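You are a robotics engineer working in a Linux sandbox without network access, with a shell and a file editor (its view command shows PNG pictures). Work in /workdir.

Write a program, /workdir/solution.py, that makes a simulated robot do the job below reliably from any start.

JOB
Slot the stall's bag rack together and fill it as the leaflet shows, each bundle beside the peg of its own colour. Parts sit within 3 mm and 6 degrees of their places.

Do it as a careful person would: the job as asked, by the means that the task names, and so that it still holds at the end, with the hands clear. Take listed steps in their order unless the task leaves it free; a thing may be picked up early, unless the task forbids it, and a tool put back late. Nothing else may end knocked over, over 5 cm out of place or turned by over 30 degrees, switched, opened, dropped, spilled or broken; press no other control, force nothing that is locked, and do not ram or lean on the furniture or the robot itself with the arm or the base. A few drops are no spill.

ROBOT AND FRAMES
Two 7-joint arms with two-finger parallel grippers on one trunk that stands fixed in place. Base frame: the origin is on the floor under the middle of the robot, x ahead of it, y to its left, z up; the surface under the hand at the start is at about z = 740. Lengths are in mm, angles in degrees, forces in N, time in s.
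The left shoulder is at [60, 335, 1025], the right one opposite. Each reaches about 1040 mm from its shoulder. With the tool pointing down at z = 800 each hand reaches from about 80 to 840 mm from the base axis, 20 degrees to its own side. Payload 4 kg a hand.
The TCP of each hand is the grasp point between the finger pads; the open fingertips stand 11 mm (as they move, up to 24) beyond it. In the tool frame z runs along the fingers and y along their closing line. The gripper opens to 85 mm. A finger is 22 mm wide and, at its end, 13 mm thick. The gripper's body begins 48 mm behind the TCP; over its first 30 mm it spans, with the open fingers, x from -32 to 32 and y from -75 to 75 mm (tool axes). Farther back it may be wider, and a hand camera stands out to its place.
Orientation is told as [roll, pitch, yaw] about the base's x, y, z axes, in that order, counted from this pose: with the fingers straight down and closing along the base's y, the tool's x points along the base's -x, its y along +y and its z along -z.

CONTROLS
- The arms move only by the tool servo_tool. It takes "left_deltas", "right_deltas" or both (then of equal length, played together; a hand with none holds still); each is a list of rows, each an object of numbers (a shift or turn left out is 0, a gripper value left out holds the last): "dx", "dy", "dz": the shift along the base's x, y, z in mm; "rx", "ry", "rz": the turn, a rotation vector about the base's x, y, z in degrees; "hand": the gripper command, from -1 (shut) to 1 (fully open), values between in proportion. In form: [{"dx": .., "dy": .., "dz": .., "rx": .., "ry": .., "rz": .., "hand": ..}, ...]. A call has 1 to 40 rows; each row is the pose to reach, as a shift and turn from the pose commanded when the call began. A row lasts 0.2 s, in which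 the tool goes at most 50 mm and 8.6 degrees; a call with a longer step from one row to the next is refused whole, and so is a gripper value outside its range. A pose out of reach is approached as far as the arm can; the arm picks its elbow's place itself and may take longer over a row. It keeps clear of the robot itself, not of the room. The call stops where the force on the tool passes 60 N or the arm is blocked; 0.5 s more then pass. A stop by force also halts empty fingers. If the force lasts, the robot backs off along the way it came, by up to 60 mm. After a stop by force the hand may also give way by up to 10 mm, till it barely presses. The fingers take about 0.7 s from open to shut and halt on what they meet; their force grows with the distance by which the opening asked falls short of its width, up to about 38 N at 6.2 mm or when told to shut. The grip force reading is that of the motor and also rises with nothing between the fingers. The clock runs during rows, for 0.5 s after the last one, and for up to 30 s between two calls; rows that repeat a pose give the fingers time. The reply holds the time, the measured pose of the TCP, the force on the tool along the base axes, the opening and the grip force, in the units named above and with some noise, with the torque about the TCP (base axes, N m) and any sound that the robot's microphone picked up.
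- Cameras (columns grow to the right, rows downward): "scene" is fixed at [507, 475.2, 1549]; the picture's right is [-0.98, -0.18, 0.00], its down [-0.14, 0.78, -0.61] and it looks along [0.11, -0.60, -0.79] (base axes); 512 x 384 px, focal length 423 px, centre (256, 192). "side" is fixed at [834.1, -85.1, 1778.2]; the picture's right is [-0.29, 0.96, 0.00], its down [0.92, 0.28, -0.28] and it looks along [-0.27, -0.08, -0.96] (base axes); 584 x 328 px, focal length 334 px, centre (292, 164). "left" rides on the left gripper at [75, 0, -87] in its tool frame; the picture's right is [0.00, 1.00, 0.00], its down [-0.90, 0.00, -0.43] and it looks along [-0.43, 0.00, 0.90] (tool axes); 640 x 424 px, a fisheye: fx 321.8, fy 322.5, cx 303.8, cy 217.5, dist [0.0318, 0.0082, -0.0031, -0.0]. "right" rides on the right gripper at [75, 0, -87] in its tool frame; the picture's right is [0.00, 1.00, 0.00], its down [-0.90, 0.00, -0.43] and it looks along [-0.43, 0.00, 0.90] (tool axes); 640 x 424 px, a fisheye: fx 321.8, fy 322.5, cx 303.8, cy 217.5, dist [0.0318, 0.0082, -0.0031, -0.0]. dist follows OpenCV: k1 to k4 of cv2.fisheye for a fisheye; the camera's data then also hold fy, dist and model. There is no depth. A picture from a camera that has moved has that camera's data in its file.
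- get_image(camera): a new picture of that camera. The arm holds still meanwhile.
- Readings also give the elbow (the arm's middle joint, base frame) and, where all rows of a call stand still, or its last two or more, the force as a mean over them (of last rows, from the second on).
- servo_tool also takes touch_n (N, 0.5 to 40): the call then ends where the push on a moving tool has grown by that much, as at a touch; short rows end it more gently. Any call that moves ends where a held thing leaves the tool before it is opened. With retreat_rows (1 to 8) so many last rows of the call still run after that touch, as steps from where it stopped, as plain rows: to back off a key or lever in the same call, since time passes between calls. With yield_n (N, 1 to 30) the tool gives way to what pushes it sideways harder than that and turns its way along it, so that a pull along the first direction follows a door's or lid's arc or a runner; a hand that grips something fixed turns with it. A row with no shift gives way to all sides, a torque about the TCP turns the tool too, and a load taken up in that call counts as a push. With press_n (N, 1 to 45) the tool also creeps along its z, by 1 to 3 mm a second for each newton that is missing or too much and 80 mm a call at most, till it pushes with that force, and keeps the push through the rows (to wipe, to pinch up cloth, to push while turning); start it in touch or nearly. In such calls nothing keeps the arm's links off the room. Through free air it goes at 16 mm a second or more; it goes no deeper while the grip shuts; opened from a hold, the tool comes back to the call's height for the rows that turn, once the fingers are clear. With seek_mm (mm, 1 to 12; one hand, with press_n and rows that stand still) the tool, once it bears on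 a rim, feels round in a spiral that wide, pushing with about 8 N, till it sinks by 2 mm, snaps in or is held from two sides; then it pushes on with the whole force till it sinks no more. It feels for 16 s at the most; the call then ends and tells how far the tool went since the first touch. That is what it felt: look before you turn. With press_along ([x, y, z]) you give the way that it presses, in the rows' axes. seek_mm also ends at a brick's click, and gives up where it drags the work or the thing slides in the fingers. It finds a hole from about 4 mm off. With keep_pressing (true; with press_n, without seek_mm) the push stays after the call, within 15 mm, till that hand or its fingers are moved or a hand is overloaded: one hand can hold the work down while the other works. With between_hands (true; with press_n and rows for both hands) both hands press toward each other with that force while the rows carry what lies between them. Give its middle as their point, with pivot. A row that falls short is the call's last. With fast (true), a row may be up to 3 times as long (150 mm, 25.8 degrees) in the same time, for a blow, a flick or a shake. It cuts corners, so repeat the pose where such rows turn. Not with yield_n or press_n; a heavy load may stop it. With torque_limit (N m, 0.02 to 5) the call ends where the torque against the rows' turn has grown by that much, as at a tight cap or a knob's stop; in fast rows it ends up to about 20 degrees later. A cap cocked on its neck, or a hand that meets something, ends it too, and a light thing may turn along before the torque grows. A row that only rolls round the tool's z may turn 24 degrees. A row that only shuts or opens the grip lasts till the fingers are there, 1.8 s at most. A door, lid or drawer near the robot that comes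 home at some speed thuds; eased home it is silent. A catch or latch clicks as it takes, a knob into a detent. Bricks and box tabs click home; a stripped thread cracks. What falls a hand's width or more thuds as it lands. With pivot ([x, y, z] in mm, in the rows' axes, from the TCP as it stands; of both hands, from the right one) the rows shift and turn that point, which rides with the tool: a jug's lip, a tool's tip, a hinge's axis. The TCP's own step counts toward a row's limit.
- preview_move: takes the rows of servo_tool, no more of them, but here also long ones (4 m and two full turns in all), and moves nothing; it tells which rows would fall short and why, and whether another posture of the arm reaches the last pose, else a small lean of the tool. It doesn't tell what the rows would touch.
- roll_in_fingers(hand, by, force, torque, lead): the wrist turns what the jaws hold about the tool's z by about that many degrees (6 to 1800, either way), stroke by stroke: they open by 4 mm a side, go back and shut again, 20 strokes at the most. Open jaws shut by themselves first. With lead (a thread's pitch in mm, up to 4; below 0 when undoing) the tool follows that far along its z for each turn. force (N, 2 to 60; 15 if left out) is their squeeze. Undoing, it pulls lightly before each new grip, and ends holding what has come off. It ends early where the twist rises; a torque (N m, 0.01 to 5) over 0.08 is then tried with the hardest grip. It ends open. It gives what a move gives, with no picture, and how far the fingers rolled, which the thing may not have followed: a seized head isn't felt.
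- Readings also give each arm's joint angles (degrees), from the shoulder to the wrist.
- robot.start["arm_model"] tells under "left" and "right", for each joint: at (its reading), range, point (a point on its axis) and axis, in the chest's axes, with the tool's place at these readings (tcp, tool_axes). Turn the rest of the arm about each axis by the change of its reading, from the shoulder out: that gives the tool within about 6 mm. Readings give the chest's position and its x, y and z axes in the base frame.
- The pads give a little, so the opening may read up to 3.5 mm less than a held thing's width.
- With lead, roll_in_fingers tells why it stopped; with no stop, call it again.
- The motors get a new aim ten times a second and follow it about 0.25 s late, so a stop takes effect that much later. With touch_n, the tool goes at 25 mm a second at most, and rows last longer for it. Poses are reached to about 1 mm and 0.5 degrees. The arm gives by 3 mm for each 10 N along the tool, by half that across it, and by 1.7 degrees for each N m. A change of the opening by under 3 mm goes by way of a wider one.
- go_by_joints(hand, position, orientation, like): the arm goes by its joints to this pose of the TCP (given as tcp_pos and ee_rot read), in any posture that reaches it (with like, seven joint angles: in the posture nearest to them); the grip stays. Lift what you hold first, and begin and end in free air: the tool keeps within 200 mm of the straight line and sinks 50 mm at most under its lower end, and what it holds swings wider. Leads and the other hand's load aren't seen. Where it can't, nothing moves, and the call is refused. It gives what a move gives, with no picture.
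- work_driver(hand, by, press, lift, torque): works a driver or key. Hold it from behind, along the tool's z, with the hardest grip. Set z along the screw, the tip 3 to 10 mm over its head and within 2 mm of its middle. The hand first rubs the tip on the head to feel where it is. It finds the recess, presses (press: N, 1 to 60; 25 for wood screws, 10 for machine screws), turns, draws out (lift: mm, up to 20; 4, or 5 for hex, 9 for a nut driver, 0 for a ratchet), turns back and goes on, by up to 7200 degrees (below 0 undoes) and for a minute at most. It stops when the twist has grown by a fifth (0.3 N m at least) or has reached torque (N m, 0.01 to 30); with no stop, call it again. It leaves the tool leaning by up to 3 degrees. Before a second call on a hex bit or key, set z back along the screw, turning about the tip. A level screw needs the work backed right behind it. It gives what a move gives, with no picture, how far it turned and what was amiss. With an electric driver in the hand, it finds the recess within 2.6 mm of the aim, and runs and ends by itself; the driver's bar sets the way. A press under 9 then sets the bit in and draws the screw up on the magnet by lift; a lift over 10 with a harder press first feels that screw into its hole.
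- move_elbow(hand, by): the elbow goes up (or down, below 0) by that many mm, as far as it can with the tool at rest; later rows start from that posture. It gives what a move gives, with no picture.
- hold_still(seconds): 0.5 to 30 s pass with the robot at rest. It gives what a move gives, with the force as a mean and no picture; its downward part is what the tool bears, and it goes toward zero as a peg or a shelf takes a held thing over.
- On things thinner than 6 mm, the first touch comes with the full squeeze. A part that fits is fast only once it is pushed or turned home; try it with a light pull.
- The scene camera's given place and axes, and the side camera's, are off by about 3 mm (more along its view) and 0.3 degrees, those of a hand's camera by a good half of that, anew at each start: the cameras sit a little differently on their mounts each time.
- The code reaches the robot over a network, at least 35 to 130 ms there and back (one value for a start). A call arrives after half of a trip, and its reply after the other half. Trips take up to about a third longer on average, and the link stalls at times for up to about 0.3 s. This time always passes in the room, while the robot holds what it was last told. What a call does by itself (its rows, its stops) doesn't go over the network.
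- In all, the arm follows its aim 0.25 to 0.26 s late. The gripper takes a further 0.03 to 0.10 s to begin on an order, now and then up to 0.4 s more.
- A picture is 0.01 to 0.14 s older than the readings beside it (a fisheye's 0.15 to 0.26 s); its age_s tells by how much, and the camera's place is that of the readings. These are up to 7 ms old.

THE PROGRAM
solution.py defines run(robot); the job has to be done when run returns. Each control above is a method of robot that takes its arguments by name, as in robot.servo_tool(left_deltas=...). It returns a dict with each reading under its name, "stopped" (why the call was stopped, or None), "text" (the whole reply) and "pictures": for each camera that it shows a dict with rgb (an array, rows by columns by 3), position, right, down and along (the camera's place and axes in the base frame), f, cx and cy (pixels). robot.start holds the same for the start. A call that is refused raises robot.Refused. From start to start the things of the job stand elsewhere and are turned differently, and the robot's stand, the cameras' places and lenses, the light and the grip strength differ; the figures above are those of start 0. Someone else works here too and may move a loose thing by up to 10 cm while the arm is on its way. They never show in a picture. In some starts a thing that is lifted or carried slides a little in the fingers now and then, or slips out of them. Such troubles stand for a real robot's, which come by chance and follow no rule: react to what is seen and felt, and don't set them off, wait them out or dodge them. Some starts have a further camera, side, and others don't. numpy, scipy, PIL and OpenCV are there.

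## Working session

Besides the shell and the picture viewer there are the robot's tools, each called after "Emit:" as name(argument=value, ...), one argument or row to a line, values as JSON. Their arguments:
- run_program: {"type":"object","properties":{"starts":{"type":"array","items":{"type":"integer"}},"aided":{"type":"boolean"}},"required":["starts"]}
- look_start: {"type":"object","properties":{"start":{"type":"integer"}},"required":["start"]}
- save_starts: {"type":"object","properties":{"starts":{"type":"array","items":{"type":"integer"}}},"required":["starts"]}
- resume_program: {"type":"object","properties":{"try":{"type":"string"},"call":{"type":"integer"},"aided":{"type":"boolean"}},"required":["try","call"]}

Start 0 reads:
t: 0.0
left_tcp_pos: [439.9, 133.1, 1060.2]
left_ee_rot: [0.1, 0.0, 0.0]
left_wrist_force: [0.5, 0.5, -0.7]
left_ft_torque: [0.0, 0.0, 0.0]
left_width: 85.1
left_grip_force: 0.1
left_joint angles: [4.9, 19.3, -31.7, 83.5, 10.2, 80.0, 143.1]
left_elbow: [194.3, 324.7, 1424.7]
right_tcp_pos: [549.3, -405.1, 993.5]
right_ee_rot: [-0.1, 0.1, 0.0]
right_wrist_force: [-0.7, -0.4, 0.4]
right_ft_torque: [-0.04, 0.0, 0.03]
right_width: 85.3
right_grip_force: 0.0
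right_joint angles: [28.0, 40.2, 68.8, 81.3, -37.3, 83.4, -139.9]
right_elbow: [309.1, -207.8, 1343.6]
chest position: [0.7, 0.8, 1024.9]
chest axes: [[1.0, -0.0002, 0.0], [0.0002, 1.0, 0.0], [0.0, 0.0, 1.0]]
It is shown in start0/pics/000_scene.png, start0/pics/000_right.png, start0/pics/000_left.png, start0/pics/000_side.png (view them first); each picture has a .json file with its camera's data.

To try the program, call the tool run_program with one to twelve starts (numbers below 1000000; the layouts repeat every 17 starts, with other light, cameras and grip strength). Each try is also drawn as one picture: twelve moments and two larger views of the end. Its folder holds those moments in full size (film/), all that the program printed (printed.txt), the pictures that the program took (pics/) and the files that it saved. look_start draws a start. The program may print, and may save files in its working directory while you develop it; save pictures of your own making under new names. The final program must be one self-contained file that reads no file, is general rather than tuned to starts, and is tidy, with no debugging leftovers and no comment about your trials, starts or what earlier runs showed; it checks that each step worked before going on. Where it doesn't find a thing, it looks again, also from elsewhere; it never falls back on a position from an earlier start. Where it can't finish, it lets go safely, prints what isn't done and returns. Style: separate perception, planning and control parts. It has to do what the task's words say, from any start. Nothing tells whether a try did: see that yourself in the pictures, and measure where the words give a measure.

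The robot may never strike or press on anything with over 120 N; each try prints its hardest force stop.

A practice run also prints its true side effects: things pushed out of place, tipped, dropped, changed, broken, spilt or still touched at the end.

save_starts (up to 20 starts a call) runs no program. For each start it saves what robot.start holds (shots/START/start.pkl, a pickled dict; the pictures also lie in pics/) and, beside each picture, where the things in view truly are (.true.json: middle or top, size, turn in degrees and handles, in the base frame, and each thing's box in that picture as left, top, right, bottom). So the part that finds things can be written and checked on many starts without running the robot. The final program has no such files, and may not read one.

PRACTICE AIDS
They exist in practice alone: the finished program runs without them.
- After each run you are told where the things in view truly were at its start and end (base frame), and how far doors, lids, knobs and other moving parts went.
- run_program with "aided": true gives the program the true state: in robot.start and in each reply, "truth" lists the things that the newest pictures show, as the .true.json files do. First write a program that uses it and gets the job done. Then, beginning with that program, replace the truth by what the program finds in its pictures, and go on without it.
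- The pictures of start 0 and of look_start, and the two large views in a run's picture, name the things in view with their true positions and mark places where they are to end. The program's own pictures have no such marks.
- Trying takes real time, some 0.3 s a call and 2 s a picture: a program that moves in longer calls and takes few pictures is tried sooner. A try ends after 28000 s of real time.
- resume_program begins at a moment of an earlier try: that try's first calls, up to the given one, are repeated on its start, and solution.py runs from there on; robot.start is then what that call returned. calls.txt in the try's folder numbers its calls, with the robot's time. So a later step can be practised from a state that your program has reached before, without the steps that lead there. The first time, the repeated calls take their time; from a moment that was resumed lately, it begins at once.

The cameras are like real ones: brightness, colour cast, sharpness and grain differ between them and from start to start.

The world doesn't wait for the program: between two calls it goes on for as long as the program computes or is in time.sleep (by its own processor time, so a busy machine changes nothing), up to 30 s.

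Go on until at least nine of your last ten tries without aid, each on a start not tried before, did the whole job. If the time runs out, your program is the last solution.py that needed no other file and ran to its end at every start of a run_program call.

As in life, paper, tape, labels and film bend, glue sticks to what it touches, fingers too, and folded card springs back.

```bash
cd /workdir; ls -laR . | head -50; cat start0/pics/*.json; nproc; python3 -V
```

```text
.:
total 16
drwxr-xr-x  4 agent agent 4096 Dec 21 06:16 .
drwxr-xr-x 22 root  root  4096 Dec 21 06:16 ..
drwxr-xr-x  2 agent agent 4096 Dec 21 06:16 pics
drwxr-xr-x  3 agent agent 4096 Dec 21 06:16 start0

./pics:
total 8
drwxr-xr-x 2 agent agent 4096 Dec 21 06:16 .
drwxr-xr-x 4 agent agent 4096 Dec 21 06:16 ..

./start0:
total 12
drwxr-xr-x 3 agent agent 4096 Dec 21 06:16 .
drwxr-xr-x 4 agent agent 4096 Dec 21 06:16 ..
drwxr-xr-x 2 agent agent 4096 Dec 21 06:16 pics

./start0/pics:
total 1424
drwxr-xr-x 2 agent agent   4096 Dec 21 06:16 .
drwxr-xr-x 3 agent agent   4096 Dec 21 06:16 ..
-rw-r--r-- 1 agent agent    267 Jan  1  1970 000_left.json
-rw-r--r-- 1 agent agent 368689 Jan  1  1970 000_left.png
-rw-r--r-- 1 agent agent    267 Jan  1  1970 000_right.json
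-rw-r--r-- 1 agent agent 394298 Jan  1  1970 000_right.png
-rw-r--r-- 1 agent agent    195 Jan  1  1970 000_scene.json
-rw-r--r-- 1 agent agent 328966 Jan  1  1970 000_scene.png
-rw-r--r-- 1 agent agent    195 Jan  1  1970 000_side.json
-rw-r--r-- 1 agent agent 330686 Jan  1  1970 000_side.png
{"position": [366.0, 134.5, 1147.2], "right": [0.0013, 1.0, -0.0002], "down": [0.9023, -0.0011, 0.4312], "along": [0.4312, -0.0006, -0.9023], "f": 321.8, "cx": 303.8, "cy": 217.5, "fy": 322.5, "dist": [0.0318, 0.0082, -0.0031, -0.0], "model": "fisheye", "age_s": 0.2}{"position": [474.5, -405.9, 1081.2], "right": [0.0007, 1.0, 0.0009], "down": [0.9017, -0.001, 0.4324], "along": [0.4324, 0.0005, -0.9017], "f": 321.8, "cx": 303.8, "cy": 217.5, "fy": 322.5, "dist": [0.0318, 0.0082, -0.0031, -0.0], "model": "fisheye", "age_s": 0.195}{"position": [507.0, 475.2, 1549.0], "right": [-0.9833, -0.1819, 0.0], "down": [-0.1444, 0.7807, -0.608], "along": [0.1106, -0.5978, -0.794], "f": 423.0, "cx": 256.0, "cy": 192.0, "age_s": 0.025}{"position": [834.1, -85.1, 1778.2], "right": [-0.292, 0.9564, 0.0], "down": [0.9188, 0.2805, -0.2776], "along": [-0.2655, -0.0811, -0.9607], "f": 334.0, "cx": 292.0, "cy": 164.0, "age_s": 0.025}2
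Python 3.13.15
```

View /workdir/start0/pics/000_scene.png

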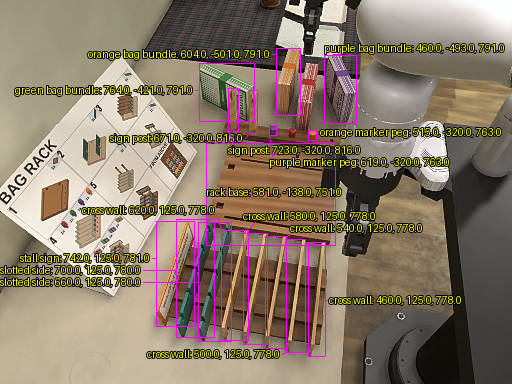

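View /workdir/start0/pics/000_right.png

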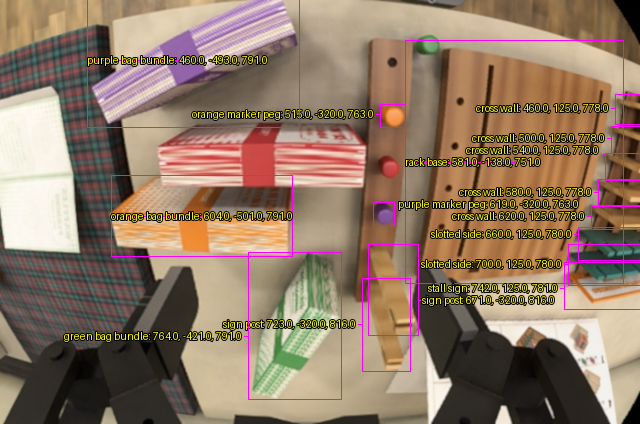

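View /workdir/start0/pics/000_left.png

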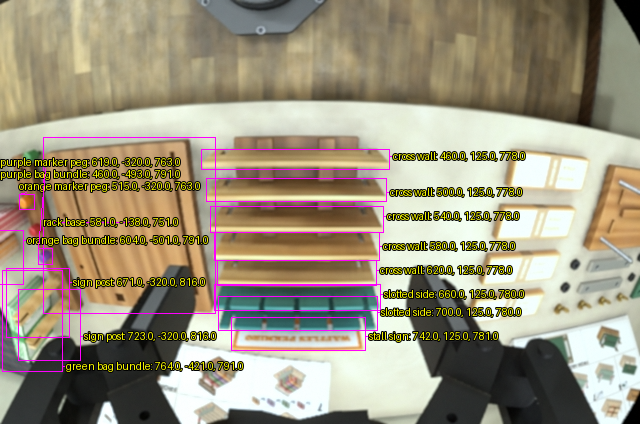

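View /workdir/start0/pics/000_side.png

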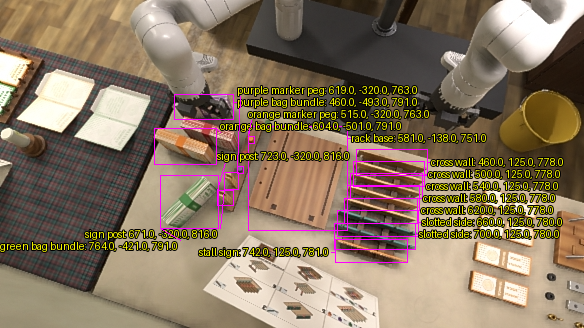

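Emit:
save_starts(
  starts=[0,1,2,3,4,5,6,7,8,9,10,11,12,13,14,15,16],
)

```text
shots/0: start.pkl, pics/000_scene.true.json, pics/000_right.true.json, pics/000_left.true.json, pics/000_side.true.json
shots/1: start.pkl, pics/000_scene.true.json, pics/000_right.true.json, pics/000_left.true.json, pics/000_side.true.json
shots/2: start.pkl, pics/000_scene.true.json, pics/000_right.true.json, pics/000_left.true.json, pics/000_side.true.json
shots/3: start.pkl, pics/000_scene.true.json, pics/000_right.true.json, pics/000_left.true.json, pics/000_side.true.json
shots/4: start.pkl, pics/000_scene.true.json, pics/000_right.true.json, pics/000_left.true.json, pics/000_side.true.json
shots/5: start.pkl, pics/000_scene.true.json, pics/000_right.true.json, pics/000_left.true.json, pics/000_side.true.json
shots/6: start.pkl, pics/000_scene.true.json, pics/000_right.true.json, pics/000_left.true.json, pics/000_side.true.json
shots/7: start.pkl, pics/000_scene.true.json, pics/000_right.true.json, pics/000_left.true.json, pics/000_side.true.json
shots/8: start.pkl, pics/000_scene.true.json, pics/000_right.true.json, pics/000_left.true.json, pics/000_side.true.json
shots/9: start.pkl, pics/000_scene.true.json, pics/000_right.true.json, pics/000_left.true.json, pics/000_side.true.json
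shots/10: start.pkl, pics/000_scene.true.json, pics/000_right.true.json, pics/000_left.true.json, pics/000_side.true.json
shots/11: start.pkl, pics/000_scene.true.json, pics/000_right.true.json, pics/000_left.true.json, pics/000_side.true.json
shots/12: start.pkl, pics/000_scene.true.json, pics/000_right.true.json, pics/000_left.true.json, pics/000_side.true.json
shots/13: start.pkl, pics/000_scene.true.json, pics/000_right.true.json, pics/000_left.true.json, pics/000_side.true.json
shots/14: start.pkl, pics/000_scene.true.json, pics/000_right.true.json, pics/000_left.true.json, pics/000_side.true.json
shots/15: start.pkl, pics/000_scene.true.json, pics/000_right.true.json, pics/000_left.true.json, pics/000_side.true.json
shots/16: start.pkl, pics/000_scene.true.json, pics/000_right.true.json, pics/000_left.true.json, pics/000_side.true.json
```

```bash
cd /workdir; ls -R shots/0 shots/1; cat shots/0/pics/000_scene.true.json; echo; python3 -c "
import pickle
d=pickle.load(open('shots/0/start.pkl','rb'))
for k,v in d.items():
    if k!='pictures': print(k,':',v)
for k,v in d['pictures'].items(): print(k,{a:(b if a!='rgb' else b.shape) for a,b in v.items()})
"
```

```text
shots/0:
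pics
start.pkl

shots/0/pics:
000_left.json
000_left.png
000_left.true.json
000_right.json
000_right.png
000_right.true.json
000_scene.json
000_scene.png
000_scene.true.json
000_side.json
000_side.png
000_side.true.json

shots/1:
pics
start.pkl

shots/1/pics:
000_left.json
000_left.png
000_left.true.json
000_right.json
000_right.png
000_right.true.json
000_scene.json
000_scene.png
000_scene.true.json
000_side.json
000_side.png
000_side.true.json
{"time_s": 0.0, "things": [{"name": "rack base", "centre": [581.0, -138.0, 751.0], "size": [246.0, 278.0, 22.0], "yaw": -90.0, "tilt": 0, "foot_top_z": [740.0, 762.0], "box": [206, 143, 335, 245]}, {"name": "cross wall", "centre": [460.0, 125.0, 778.0], "size": [208.0, 6.0, 64.0], "yaw": -90.0, "tilt": 0, "foot_top_z": [746.0, 810.0], "box": [308, 242, 325, 356]}, {"name": "cross wall", "centre": [500.0, 125.0, 778.0], "size": [208.0, 6.0, 64.0], "yaw": -90.0, "tilt": 0, "foot_top_z": [746.0, 810.0], "box": [286, 239, 305, 352]}, {"name": "cross wall", "centre": [540.0, 125.0, 778.0], "size": [208.0, 6.0, 64.0], "yaw": -90.0, "tilt": 0, "foot_top_z": [746.0, 810.0], "box": [265, 236, 286, 348]}, {"name": "cross wall", "centre": [580.0, 125.0, 778.0], "size": [208.0, 6.0, 64.0], "yaw": -90.0, "tilt": 0, "foot_top_z": [746.0, 810.0], "box": [243, 233, 267, 344]}, {"name": "cross wall", "centre": [620.0, 125.0, 778.0], "size": [208.0, 6.0, 64.0], "yaw": -90.0, "tilt": 0, "foot_top_z": [746.0, 810.0], "box": [221, 230, 248, 340]}, {"name": "slotted side", "centre": [660.0, 125.0, 780.0], "size": [228.0, 6.0, 68.0], "yaw": -90.0, "tilt": 0, "foot_top_z": [746.0, 814.0], "box": [198, 222, 231, 341]}, {"name": "slotted side", "centre": [700.0, 125.0, 780.0], "size": [228.0, 6.0, 68.0], "yaw": -90.0, "tilt": 0, "foot_top_z": [746.0, 814.0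], "box": [176, 219, 214, 337]}, {"name": "stall sign", "centre": [742.0, 125.0, 781.0], "size": [200.0, 4.0, 70.0], "yaw": -90.0, "tilt": 3, "foot_top_z": [746.0, 816.0], "box": [156, 221, 194, 326]}, {"name": "sign post", "centre": [671.0, -320.0, 816.0], "size": [16.0, 16.0, 140.0], "yaw": -90.0, "tilt": 0, "foot_top_z": [746.0, 886.0], "box": [249, 90, 257, 133]}, {"name": "sign post", "centre": [723.0, -320.0, 816.0], "size": [16.0, 16.0, 140.0], "yaw": -90.0, "tilt": 0, "foot_top_z": [746.0, 886.0], "box": [228, 88, 238, 131]}, {"name": "orange bag bundle", "centre": [604.0, -501.0, 791.0], "size": [163.0, 34.0, 103.0], "yaw": -93.0, "tilt": 0, "foot_top_z": [740.0, 843.0], "box": [276, 48, 300, 115]}, {"name": "orange marker peg", "centre": [515.0, -320.0, 763.0], "size": [19.0, 19.0, 34.0], "yaw": -90.0, "tilt": 0, "foot_top_z": [746.0, 780.0], "box": [308, 130, 316, 140]}, {"name": "purple bag bundle", "centre": [460.0, -493.0, 791.0], "size": [163.0, 34.0, 103.0], "yaw": -70.0, "tilt": 0, "foot_top_z": [740.0, 843.0], "box": [324, 55, 356, 123]}, {"name": "purple marker peg", "centre": [619.0, -320.0, 763.0], "size": [19.0, 19.0, 34.0], "yaw": -90.0, "tilt": 0, "foot_top_z": [746.0, 780.0], "box": [269, 125, 276, 135]}, {"name": "green bag bundle", "centre": [764.0, -421.0, 791.0], "size": [163.0, 34.0, 103.0], "yaw": -26.0, "tilt": 0, "foot_top_z": [740.0, 843.0], "box": [199, 63, 254, 121]}]}
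stopped : None
text : t: 0.0
left_tcp_pos: [439.9, 133.1, 1060.2]
left_ee_rot: [0.1, 0.0, 0.0]
left_wrist_force: [0.5, 0.5, -0.7]
left_ft_torque: [0.0, 0.0, 0.0]
left_width: 85.1
left_grip_force: 0.1
left_joint angles: [4.9, 19.3, -31.7, 83.5, 10.2, 80.0, 143.1]
left_elbow: [194.3, 324.7, 1424.7]
right_tcp_pos: [549.3, -405.1, 993.5]
right_ee_rot: [-0.1, 0.1, 0.0]
right_wrist_force: [-0.7, -0.4, 0.4]
right_ft_torque: [-0.04, 0.0, 0.03]
right_width: 85.3
right_grip_force: 0.0
right_joint angles: [28.0, 40.2, 68.8, 81.3, -37.3, 83.4, -139.9]
right_elbow: [309.1, -207.8, 1343.6]
chest position: [0.7, 0.8, 1024.9]
chest axes: [[1.0, -0.0002, 0.0], [0.0002, 1.0, 0.0], [0.0, 0.0, 1.0]]
t : 0.0
left_tcp_pos : [439.9, 133.1, 1060.2]
left_ee_rot : [0.1, 0.0, 0.0]
left_wrist_force : [0.5, 0.5, -0.7]
left_ft_torque : [0.0, 0.0, 0.0]
left_width : 85.1
left_grip_force : 0.1
left_joint angles : [4.9, 19.3, -31.7, 83.5, 10.2, 80.0, 143.1]
left_elbow : [194.3, 324.7, 1424.7]
right_tcp_pos : [549.3, -405.1, 993.5]
right_ee_rot : [-0.1, 0.1, 0.0]
right_wrist_force : [-0.7, -0.4, 0.4]
right_ft_torque : [-0.04, 0.0, 0.03]
right_width : 85.3
right_grip_force : 0.0
right_joint angles : [28.0, 40.2, 68.8, 81.3, -37.3, 83.4, -139.9]
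right_elbow : [309.1, -207.8, 1343.6]
chest position : [0.7, 0.8, 1024.9]
chest axes : [[1.0, -0.0002, 0.0], [0.0002, 1.0, 0.0], [0.0, 0.0, 1.0]]
scene {'position': array([ 507. ,  475.2, 1549. ]), 'right': array([-0.9833, -0.1819,  0.    ]), 'down': array([-0.1444,  0.7807, -0.608 ]), 'along': array([ 0.1106, -0.5978, -0.794 ]), 'f': 423.0, 'cx': 256.0, 'cy': 192.0, 'age_s': 0.025, 'rgb': (384, 512, 3)}
right {'position': array([ 474.5, -405.9, 1081.2]), 'right': array([7.e-04, 1.e+00, 9.e-04]), 'down': array([ 0.9017, -0.001 ,  0.4324]), 'along': array([ 4.324e-01,  5.000e-04, -9.017e-01]), 'f': 321.8, 'cx': 303.8, 'cy': 217.5, 'fy': 322.5, 'dist': array([ 0.0318,  0.0082, -0.0031, -0.    ]), 'model': 'fisheye', 'age_s': 0.195, 'rgb': (424, 640, 3)}
left {'position': array([ 366. ,  134.5, 1147.2]), 'right': array([ 1.3e-03,  1.0e+00, -2.0e-04]), 'down': array([ 0.9023, -0.0011,  0.4312]), 'along': array([ 4.312e-01, -6.000e-04, -9.023e-01]), 'f': 321.8, 'cx': 303.8, 'cy': 217.5, 'fy': 322.5, 'dist': array([ 0.0318,  0.0082, -0.0031, -0.    ]), 'model': 'fisheye', 'age_s': 0.2, 'rgb': (424, 640, 3)}
side {'position': array([ 834.1,  -85.1, 1778.2]), 'right': array([-0.292 ,  0.9564,  0.    ]), 'down': array([ 0.9188,  0.2805, -0.2776]), 'along': array([-0.2655, -0.0811, -0.9607]), 'f': 334.0, 'cx': 292.0, 'cy': 164.0, 'age_s': 0.025, 'rgb': (328, 584, 3)}
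```

```bash
cd /workdir; mkdir -p v; python3 -c "
import cv2,pickle,numpy as np
for c in ['scene','side']:
    im=cv2.imread(f'shots/0/pics/000_{c}.png'); cv2.imwrite(f'v/s0_{c}.png',cv2.resize(im,None,fx=3,fy=3,interpolation=cv2.INTER_CUBIC))
ims=[cv2.imread(f'shots/{i}/pics/000_scene.png') for i in range(17)]
print([i.shape for i in ims])
ims=[cv2.resize(i,(512,384)) for i in ims]
for k in range(2):
    sub=ims[k*9:k*9+9]
    while len(sub)<9: sub.append(np.zeros_like(ims[0]))
    cv2.imwrite(f'v/scenes{k}.png',np.vstack([np.hstack(sub[r*3:r*3+3]) for r in range(3)]))
d=pickle.load(open('shots/0/start.pkl','rb'))
print(d.keys())
"; ls shots/*/pics/000_side.png
```

```text
[(384, 512, 3), (384, 512, 3), (384, 512, 3), (384, 512, 3), (384, 512, 3), (384, 512, 3), (384, 512, 3), (384, 512, 3), (384, 512, 3), (384, 512, 3), (384, 512, 3), (384, 512, 3), (384, 512, 3), (384, 512, 3), (384, 512, 3), (384, 512, 3), (384, 512, 3)]
dict_keys(['stopped', 'text', 't', 'left_tcp_pos', 'left_ee_rot', 'left_wrist_force', 'left_ft_torque', 'left_width', 'left_grip_force', 'left_joint angles', 'left_elbow', 'right_tcp_pos', 'right_ee_rot', 'right_wrist_force', 'right_ft_torque', 'right_width', 'right_grip_force', 'right_joint angles', 'right_elbow', 'chest position', 'chest axes', 'pictures'])
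shots/0/pics/000_side.png
shots/1/pics/000_side.png
shots/10/pics/000_side.png
shots/11/pics/000_side.png
shots/12/pics/000_side.png
shots/13/pics/000_side.png
shots/14/pics/000_side.png
shots/15/pics/000_side.png
shots/16/pics/000_side.png
shots/2/pics/000_side.png
shots/3/pics/000_side.png
shots/4/pics/000_side.png
shots/5/pics/000_side.png
shots/6/pics/000_side.png
shots/7/pics/000_side.png
shots/8/pics/000_side.png
shots/9/pics/000_side.png
```

View /workdir/v/s0_scene.png

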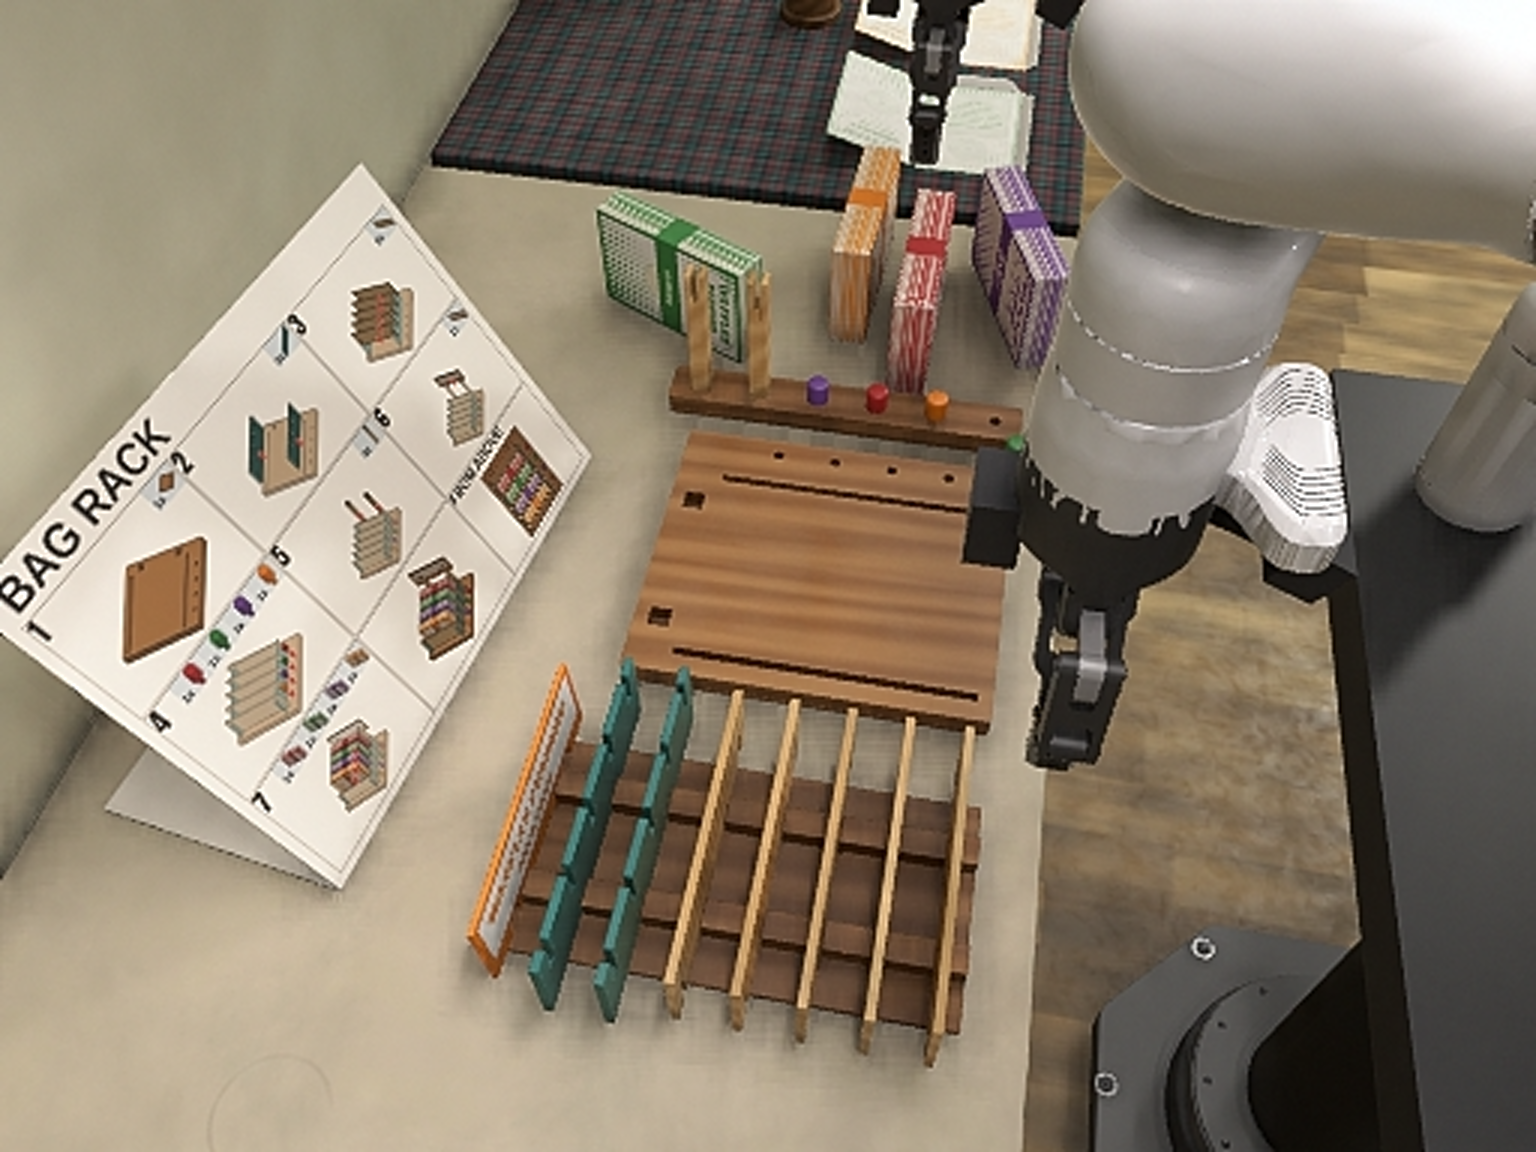

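View /workdir/v/scenes0.png

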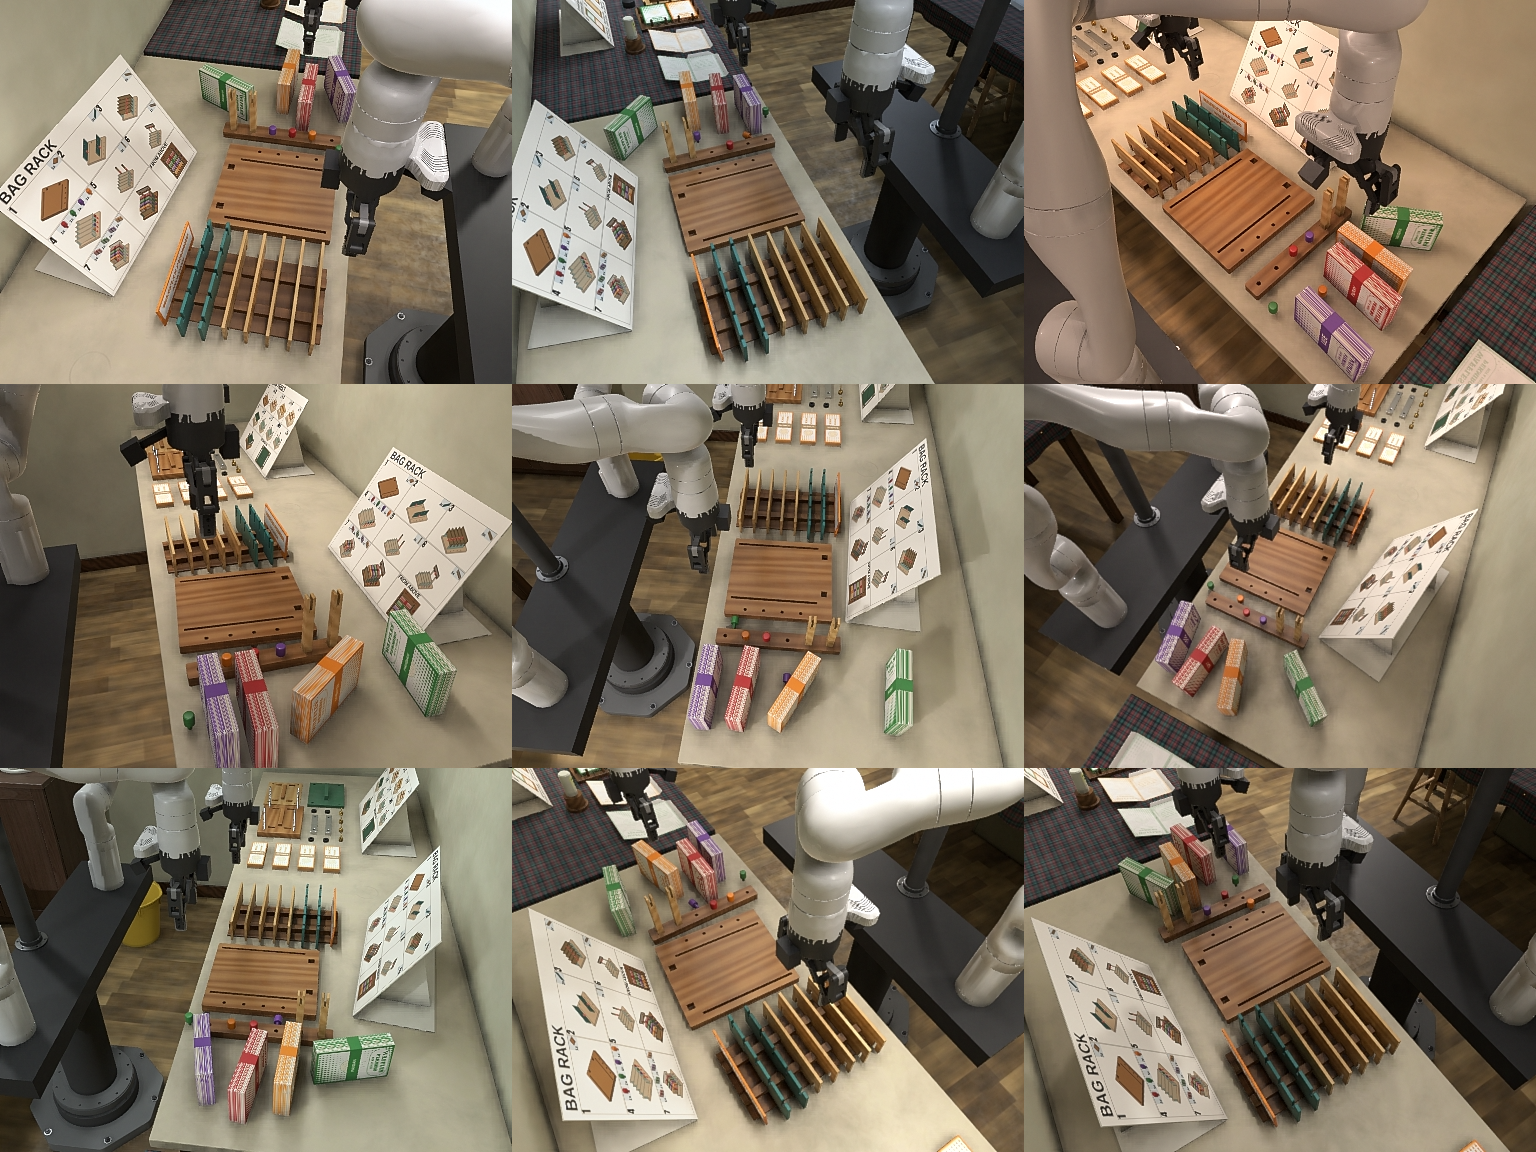

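View /workdir/v/scenes1.png

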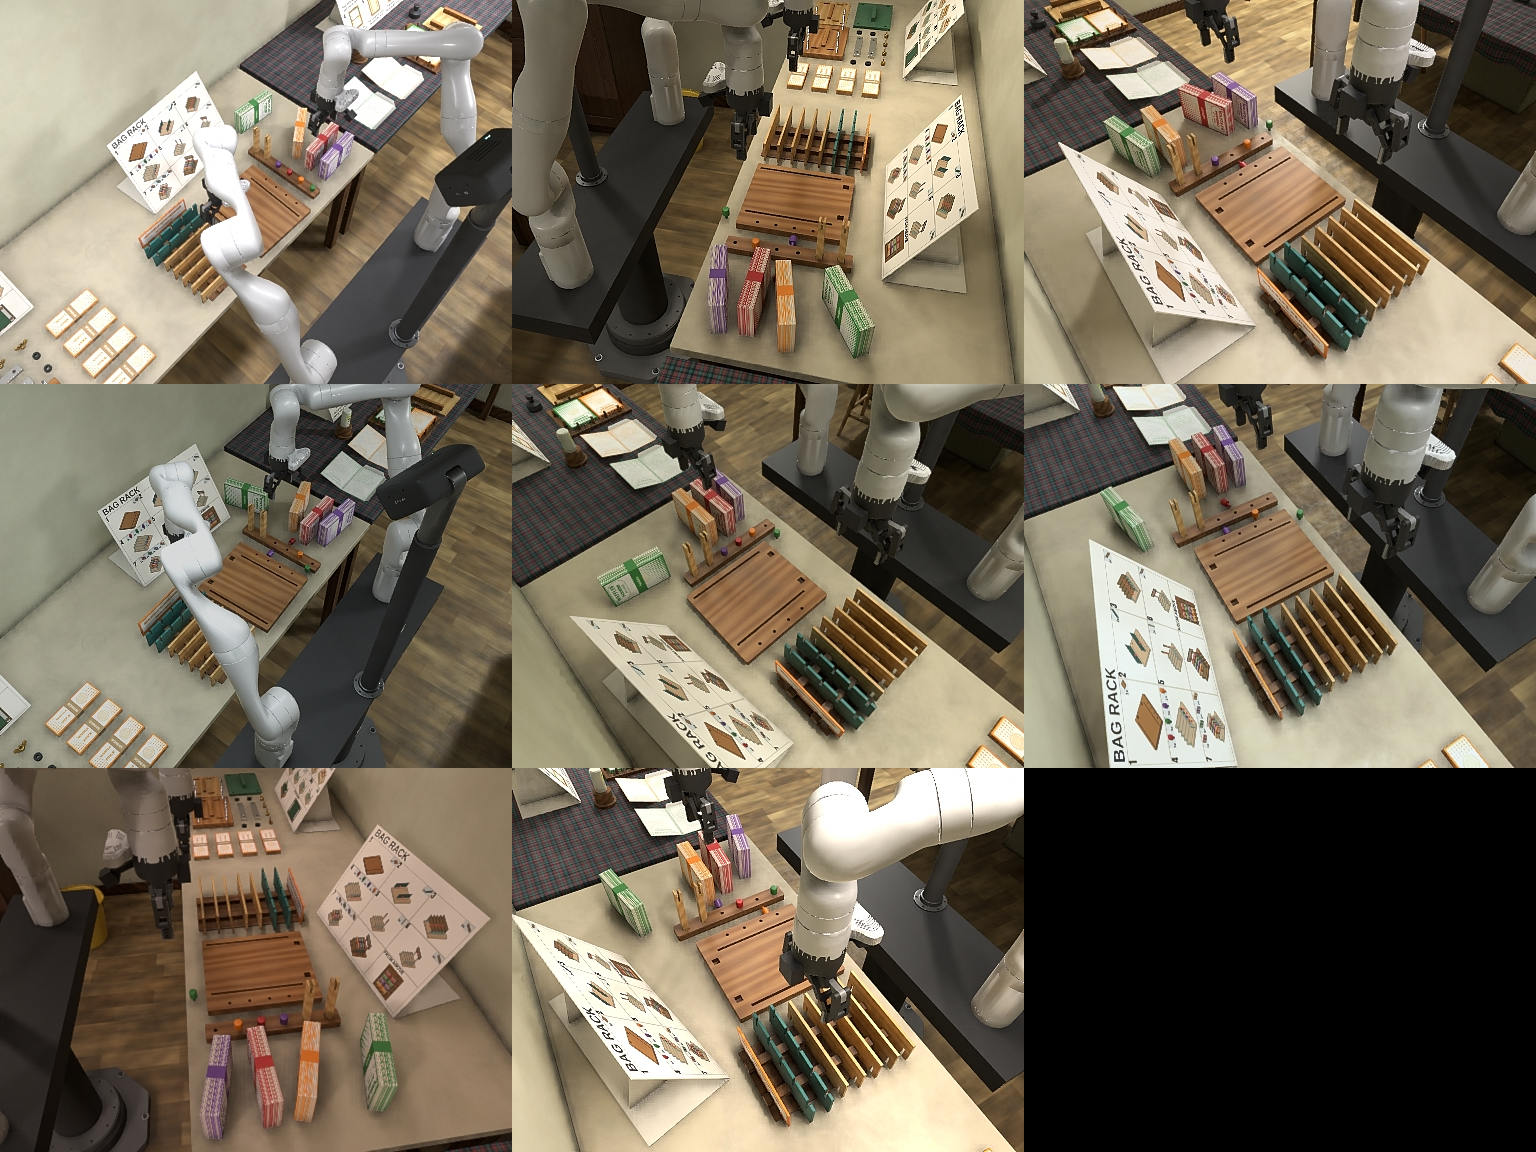

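```bash
cd /workdir; cat > tt.py <<'E'
import json,glob,sys,pickle
def truth(s):
    T={}
    for f in sorted(glob.glob(f'shots/{s}/pics/*.true.json')):
        for t in json.load(open(f))['things']:
            T[(t['name'],tuple(t['centre']))]=t
    return list(T.values())
if __name__=='__main__':
  for s in sys.argv[1:]:
    d=pickle.load(open(f'shots/{s}/start.pkl','rb'))
    print('---',s,d['left_tcp_pos'],d['left_ee_rot'],d['right_tcp_pos'],d['right_ee_rot'],list(d['pictures']))
    for t in sorted(truth(s),key=lambda t:t['name']):
        print('  ',t['name'],t['centre'],t['size'],t['yaw'],t['tilt'],{k:v for k,v in t.items() if k not in('name','centre','size','yaw','tilt','box','foot_top_z')})
E
python3 tt.py 0 1 2 3 4 5 6 7 8
```

```text
--- 0 [439.9, 133.1, 1060.2] [0.1, 0.0, 0.0] [549.3, -405.1, 993.5] [-0.1, 0.1, 0.0] ['scene', 'right', 'left', 'side']
   cross wall [460.0, 125.0, 778.0] [208.0, 6.0, 64.0] -90.0 0 {}
   cross wall [500.0, 125.0, 778.0] [208.0, 6.0, 64.0] -90.0 0 {}
   cross wall [540.0, 125.0, 778.0] [208.0, 6.0, 64.0] -90.0 0 {}
   cross wall [580.0, 125.0, 778.0] [208.0, 6.0, 64.0] -90.0 0 {}
   cross wall [620.0, 125.0, 778.0] [208.0, 6.0, 64.0] -90.0 0 {}
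   green bag bundle [764.0, -421.0, 791.0] [163.0, 34.0, 103.0] -26.0 0 {}
   orange bag bundle [604.0, -501.0, 791.0] [163.0, 34.0, 103.0] -93.0 0 {}
   orange marker peg [515.0, -320.0, 763.0] [19.0, 19.0, 34.0] -90.0 0 {}
   purple bag bundle [460.0, -493.0, 791.0] [163.0, 34.0, 103.0] -70.0 0 {}
   purple marker peg [619.0, -320.0, 763.0] [19.0, 19.0, 34.0] -90.0 0 {}
   rack base [581.0, -138.0, 751.0] [246.0, 278.0, 22.0] -90.0 0 {}
   sign post [671.0, -320.0, 816.0] [16.0, 16.0, 140.0] -90.0 0 {}
   sign post [723.0, -320.0, 816.0] [16.0, 16.0, 140.0] -90.0 0 {}
   slotted side [660.0, 125.0, 780.0] [228.0, 6.0, 68.0] -90.0 0 {}
   slotted side [700.0, 125.0, 780.0] [228.0, 6.0, 68.0] -90.0 0 {}
   stall sign [742.0, 125.0, 781.0] [200.0, 4.0, 70.0] -90.0 3 {}
--- 1 [458.1, 293.2, 1057.1] [0.0, -0.2, 0.0] [510.8, -181.1, 998.9] [0.0, 0.0, 0.1] ['scene', 'right', 'left', 'side']
   cross wall [460.0, 325.0, 778.0] [208.0, 6.0, 64.0] -90.0 0 {}
   cross wall [500.0, 325.0, 778.0] [208.0, 6.0, 64.0] -90.0 0 {}
   cross wall [540.0, 325.0, 778.0] [208.0, 6.0, 64.0] -90.0 0 {}
   cross wall [580.0, 325.0, 778.0] [208.0, 6.0, 64.0] -90.0 0 {}
   cross wall [620.0, 314.0, 778.0] [208.0, 6.0, 64.0] -90.0 0 {}
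   green bag bundle [806.0, -259.0, 791.0] [163.0, 34.0, 103.0] -133.0 0 {}
   orange bag bundle [629.0, -330.0, 791.0] [163.0, 34.0, 103.0] -96.0 0 {}
   orange marker peg [500.0, -161.0, 749.0] [19.0, 19.0, 34.0] -144.0 90 {}
   purple bag bundle [473.0, -255.0, 791.0] [163.0, 34.0, 103.0] -90.0 0 {}
   purple marker peg [641.0, -196.0, 757.0] [19.0, 19.0, 34.0] 123.0 0 {}
   rack base [610.0, 58.0, 751.0] [246.0, 278.0, 22.0] -90.0 0 {}
   sign post [671.0, -120.0, 816.0] [16.0, 16.0, 140.0] -90.0 0 {}
   sign post [723.0, -120.0, 816.0] [16.0, 16.0, 140.0] -90.0 0 {}
   slotted side [660.0, 325.0, 780.0] [228.0, 6.0, 68.0] -90.0 0 {}
   slotted side [700.0, 325.0, 780.0] [228.0, 6.0, 68.0] -90.0 0 {}
   stall sign [742.0, 325.0, 781.0] [200.0, 4.0, 70.0] -90.0 3 {}
--- 2 [533.5, 103.5, 1004.1] [-0.1, 0.0, -0.1] [452.8, -435.9, 1083.5] [0.0, -0.1, -0.1] ['scene', 'right', 'left', 'side']
   cross wall [360.0, 125.0, 778.0] [208.0, 6.0, 64.0] -90.0 0 {}
   cross wall [400.0, 125.0, 778.0] [208.0, 6.0, 64.0] -90.0 0 {}
   cross wall [440.0, 125.0, 778.0] [208.0, 6.0, 64.0] -90.0 0 {}
   cross wall [480.0, 125.0, 778.0] [208.0, 6.0, 64.0] -90.0 0 {}
   cross wall [520.0, 125.0, 778.0] [208.0, 6.0, 64.0] -90.0 0 {}
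   green bag bundle [665.0, -452.0, 791.0] [163.0, 34.0, 103.0] 126.0 0 {}
   orange bag bundle [550.0, -462.0, 791.0] [163.0, 34.0, 103.0] -90.0 0 {}
   orange marker peg [443.0, -427.0, 757.0] [19.0, 19.0, 34.0] -77.0 0 {}
   purple bag bundle [377.0, -504.0, 791.0] [163.0, 34.0, 103.0] 86.0 0 {}
   purple marker peg [519.0, -320.0, 763.0] [19.0, 19.0, 34.0] -90.0 0 {}
   rack base [477.0, -128.0, 751.0] [246.0, 278.0, 22.0] -90.0 0 {}
   sign post [571.0, -320.0, 816.0] [16.0, 16.0, 140.0] -90.0 0 {}
   sign post [623.0, -320.0, 816.0] [16.0, 16.0, 140.0] -90.0 0 {}
   slotted side [560.0, 125.0, 780.0] [228.0, 6.0, 68.0] -90.0 0 {}
   slotted side [600.0, 125.0, 780.0] [228.0, 6.0, 68.0] -90.0 0 {}
   stall sign [642.0, 125.0, 781.0] [200.0, 4.0, 70.0] -90.0 3 {}
--- 3 [530.1, 365.3, 1030.8] [0.0, 0.1, 0.0] [435.2, -146.9, 1082.3] [-0.1, -0.1, 0.0] ['scene', 'right', 'left', 'side']
   cross wall [410.0, 325.0, 778.0] [208.0, 6.0, 64.0] -90.0 0 {}
   cross wall [450.0, 325.0, 778.0] [208.0, 6.0, 64.0] -90.0 0 {}
   cross wall [490.0, 325.0, 778.0] [208.0, 6.0, 64.0] -90.0 0 {}
   cross wall [530.0, 325.0, 778.0] [208.0, 6.0, 64.0] -90.0 0 {}
   cross wall [570.0, 325.0, 778.0] [208.0, 6.0, 64.0] -90.0 0 {}
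   green bag bundle [784.0, -231.0, 791.0] [163.0, 34.0, 103.0] -91.0 0 {}
   orange bag bundle [610.0, -249.0, 791.0] [163.0, 34.0, 103.0] 36.0 0 {}
   orange marker peg [465.0, -120.0, 763.0] [19.0, 19.0, 34.0] -90.0 0 {}
   purple bag bundle [423.0, -255.0, 791.0] [163.0, 34.0, 103.0] -90.0 0 {}
   purple marker peg [569.0, -120.0, 763.0] [19.0, 19.0, 34.0] -90.0 0 {}
   rack base [533.0, 59.0, 751.0] [246.0, 278.0, 22.0] -94.0 0 {}
   sign post [621.0, -120.0, 816.0] [16.0, 16.0, 140.0] -90.0 0 {}
   sign post [673.0, -120.0, 816.0] [16.0, 16.0, 140.0] -90.0 0 {}
   slotted side [610.0, 325.0, 780.0] [228.0, 6.0, 68.0] -90.0 0 {}
   slotted side [650.0, 325.0, 780.0] [228.0, 6.0, 68.0] -90.0 0 {}
   stall sign [692.0, 325.0, 781.0] [200.0, 4.0, 70.0] -90.0 3 {}
--- 4 [497.0, 219.5, 1014.1] [0.0, -0.2, 0.0] [446.2, -111.4, 1040.3] [-0.1, 0.1, -0.1] ['scene', 'right', 'left', 'side']
   cross wall [460.0, 275.0, 778.0] [208.0, 6.0, 64.0] -90.0 0 {}
   cross wall [500.0, 275.0, 778.0] [208.0, 6.0, 64.0] -90.0 0 {}
   cross wall [540.0, 275.0, 778.0] [208.0, 6.0, 64.0] -90.0 0 {}
   cross wall [580.0, 275.0, 778.0] [208.0, 6.0, 64.0] -90.0 0 {}
   cross wall [620.0, 275.0, 778.0] [208.0, 6.0, 64.0] -90.0 0 {}
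   green bag bundle [871.0, -288.0, 791.0] [163.0, 34.0, 103.0] -96.0 0 {}
   orange bag bundle [641.0, -307.0, 791.0] [163.0, 34.0, 103.0] -119.0 0 {}
   orange marker peg [515.0, -170.0, 763.0] [19.0, 19.0, 34.0] -90.0 0 {}
   purple bag bundle [445.0, -311.0, 791.0] [163.0, 34.0, 103.0] -92.0 0 {}
   purple marker peg [623.0, -269.0, 749.0] [19.0, 19.0, 34.0] -5.0 90 {}
   rack base [589.0, 13.0, 751.0] [246.0, 278.0, 22.0] -90.0 0 {}
   sign post [671.0, -170.0, 816.0] [16.0, 16.0, 140.0] -90.0 0 {}
   sign post [723.0, -170.0, 816.0] [16.0, 16.0, 140.0] -90.0 0 {}
   slotted side [660.0, 275.0, 780.0] [228.0, 6.0, 68.0] -90.0 0 {}
   slotted side [700.0, 275.0, 780.0] [228.0, 6.0, 68.0] -90.0 0 {}
   stall sign [742.0, 275.0, 781.0] [200.0, 4.0, 70.0] -90.0 3 {}
--- 5 [471.0, 271.8, 1009.2] [0.1, 0.0, 0.0] [439.9, -130.0, 1045.8] [0.0, 0.0, -0.1] ['scene', 'right', 'left', 'side']
   cross wall [310.0, 275.0, 778.0] [208.0, 6.0, 64.0] -90.0 0 {}
   cross wall [350.0, 275.0, 778.0] [208.0, 6.0, 64.0] -90.0 0 {}
   cross wall [390.0, 275.0, 778.0] [208.0, 6.0, 64.0] -90.0 0 {}
   cross wall [430.0, 275.0, 778.0] [208.0, 6.0, 64.0] -90.0 0 {}
   cross wall [470.0, 275.0, 778.0] [208.0, 6.0, 64.0] -90.0 0 {}
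   green bag bundle [644.0, -294.0, 791.0] [163.0, 34.0, 103.0] -40.0 0 {}
   orange bag bundle [477.0, -344.0, 791.0] [163.0, 34.0, 103.0] -72.0 0 {}
   orange marker peg [380.0, -139.0, 757.0] [19.0, 19.0, 34.0] 114.0 0 {}
   purple bag bundle [300.0, -316.0, 791.0] [163.0, 34.0, 103.0] -79.0 0 {}
   purple marker peg [469.0, -170.0, 763.0] [19.0, 19.0, 34.0] -90.0 0 {}
   rack base [425.0, 19.0, 751.0] [246.0, 278.0, 22.0] -90.0 0 {}
   sign post [521.0, -170.0, 816.0] [16.0, 16.0, 140.0] -90.0 0 {}
   sign post [573.0, -170.0, 816.0] [16.0, 16.0, 140.0] -90.0 0 {}
   slotted side [510.0, 275.0, 780.0] [228.0, 6.0, 68.0] -90.0 0 {}
   slotted side [550.0, 275.0, 780.0] [228.0, 6.0, 68.0] -90.0 0 {}
   stall sign [592.0, 275.0, 781.0] [200.0, 4.0, 70.0] -90.0 3 {}
--- 6 [526.6, 135.7, 994.5] [-0.1, 0.1, 0.0] [481.4, -253.1, 1066.7] [-0.1, -0.1, -0.2] ['scene', 'right', 'left', 'side']
   cross wall [510.0, 175.0, 778.0] [208.0, 6.0, 64.0] -90.0 0 {}
   cross wall [550.0, 175.0, 778.0] [208.0, 6.0, 64.0] -90.0 0 {}
   cross wall [590.0, 175.0, 778.0] [208.0, 6.0, 64.0] -90.0 0 {}
   cross wall [630.0, 175.0, 778.0] [208.0, 6.0, 64.0] -90.0 0 {}
   cross wall [670.0, 175.0, 778.0] [208.0, 6.0, 64.0] -90.0 0 {}
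   green bag bundle [836.0, -359.0, 791.0] [163.0, 34.0, 103.0] -165.0 0 {}
   orange bag bundle [705.0, -397.0, 791.0] [163.0, 34.0, 103.0] -94.0 0 {}
   orange marker peg [565.0, -270.0, 763.0] [19.0, 19.0, 34.0] -90.0 0 {}
   purple bag bundle [527.0, -395.0, 791.0] [163.0, 34.0, 103.0] 104.0 0 {}
   purple marker peg [670.0, -232.0, 749.0] [19.0, 19.0, 34.0] 1.0 90 {}
   rack base [620.0, -88.0, 751.0] [246.0, 278.0, 22.0] -90.0 0 {}
   sign post [721.0, -270.0, 816.0] [16.0, 16.0, 140.0] -90.0 0 {}
   sign post [773.0, -270.0, 816.0] [16.0, 16.0, 140.0] -90.0 0 {}
   slotted side [710.0, 175.0, 780.0] [228.0, 6.0, 68.0] -90.0 0 {}
   slotted side [750.0, 175.0, 780.0] [228.0, 6.0, 68.0] -90.0 0 {}
   stall sign [792.0, 175.0, 781.0] [200.0, 4.0, 70.0] -90.0 3 {}
--- 7 [497.4, 221.3, 1016.1] [0.0, -0.1, 0.0] [561.6, -319.5, 993.7] [0.0, -0.1, -0.1] ['scene', 'right', 'left', 'side']
   cross wall [360.0, 225.0, 778.0] [208.0, 6.0, 64.0] -90.0 0 {}
   cross wall [400.0, 225.0, 778.0] [208.0, 6.0, 64.0] -90.0 0 {}
   cross wall [440.0, 225.0, 778.0] [208.0, 6.0, 64.0] -90.0 0 {}
   cross wall [480.0, 225.0, 778.0] [208.0, 6.0, 64.0] -90.0 0 {}
   cross wall [520.0, 225.0, 778.0] [208.0, 6.0, 64.0] -90.0 0 {}
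   green bag bundle [677.0, -345.0, 791.0] [163.0, 34.0, 103.0] 78.0 0 {}
   orange bag bundle [545.0, -396.0, 791.0] [163.0, 34.0, 103.0] -77.0 0 {}
   orange marker peg [415.0, -220.0, 763.0] [19.0, 19.0, 34.0] -90.0 0 {}
   purple bag bundle [397.0, -395.0, 791.0] [163.0, 34.0, 103.0] -90.0 0 {}
   purple marker peg [504.0, -267.0, 749.0] [19.0, 19.0, 34.0] -169.0 90 {}
   rack base [528.0, -44.0, 751.0] [246.0, 278.0, 22.0] -94.0 0 {}
   sign post [571.0, -220.0, 816.0] [16.0, 16.0, 140.0] -90.0 0 {}
   sign post [623.0, -220.0, 816.0] [16.0, 16.0, 140.0] -90.0 0 {}
   slotted side [560.0, 225.0, 780.0] [228.0, 6.0, 68.0] -90.0 0 {}
   slotted side [600.0, 225.0, 780.0] [228.0, 6.0, 68.0] -90.0 0 {}
   stall sign [642.0, 225.0, 781.0] [200.0, 4.0, 70.0] -90.0 3 {}
--- 8 [454.1, 76.3, 1037.3] [-0.1, 0.0, 0.0] [491.3, -231.7, 1006.1] [0.0, -0.1, -0.1] ['scene', 'right', 'left', 'side']
   cross wall [360.0, 175.0, 778.0] [208.0, 6.0, 64.0] -90.0 0 {}
   cross wall [400.0, 175.0, 778.0] [208.0, 6.0, 64.0] -90.0 0 {}
   cross wall [440.0, 175.0, 778.0] [208.0, 6.0, 64.0] -90.0 0 {}
   cross wall [480.0, 175.0, 778.0] [208.0, 6.0, 64.0] -90.0 0 {}
   cross wall [520.0, 175.0, 778.0] [208.0, 6.0, 64.0] -90.0 0 {}
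   green bag bundle [615.0, -403.0, 791.0] [163.0, 34.0, 103.0] -64.0 0 {}
   orange bag bundle [532.0, -402.0, 791.0] [163.0, 34.0, 103.0] -90.0 0 {}
   orange marker peg [409.0, -238.0, 757.0] [19.0, 19.0, 34.0] -102.0 0 {}
   purple bag bundle [360.0, -452.0, 791.0] [163.0, 34.0, 103.0] 92.0 0 {}
   purple marker peg [519.0, -270.0, 763.0] [19.0, 19.0, 34.0] -90.0 0 {}
   rack base [481.0, -88.0, 751.0] [246.0, 278.0, 22.0] -90.0 0 {}
   sign post [571.0, -270.0, 816.0] [16.0, 16.0, 140.0] -90.0 0 {}
   sign post [623.0, -270.0, 816.0] [16.0, 16.0, 140.0] -90.0 0 {}
   slotted side [560.0, 175.0, 780.0] [228.0, 6.0, 68.0] -90.0 0 {}
   slotted side [600.0, 175.0, 780.0] [228.0, 6.0, 68.0] -90.0 0 {}
   stall sign [642.0, 175.0, 781.0] [200.0, 4.0, 70.0] -90.0 3 {}
```

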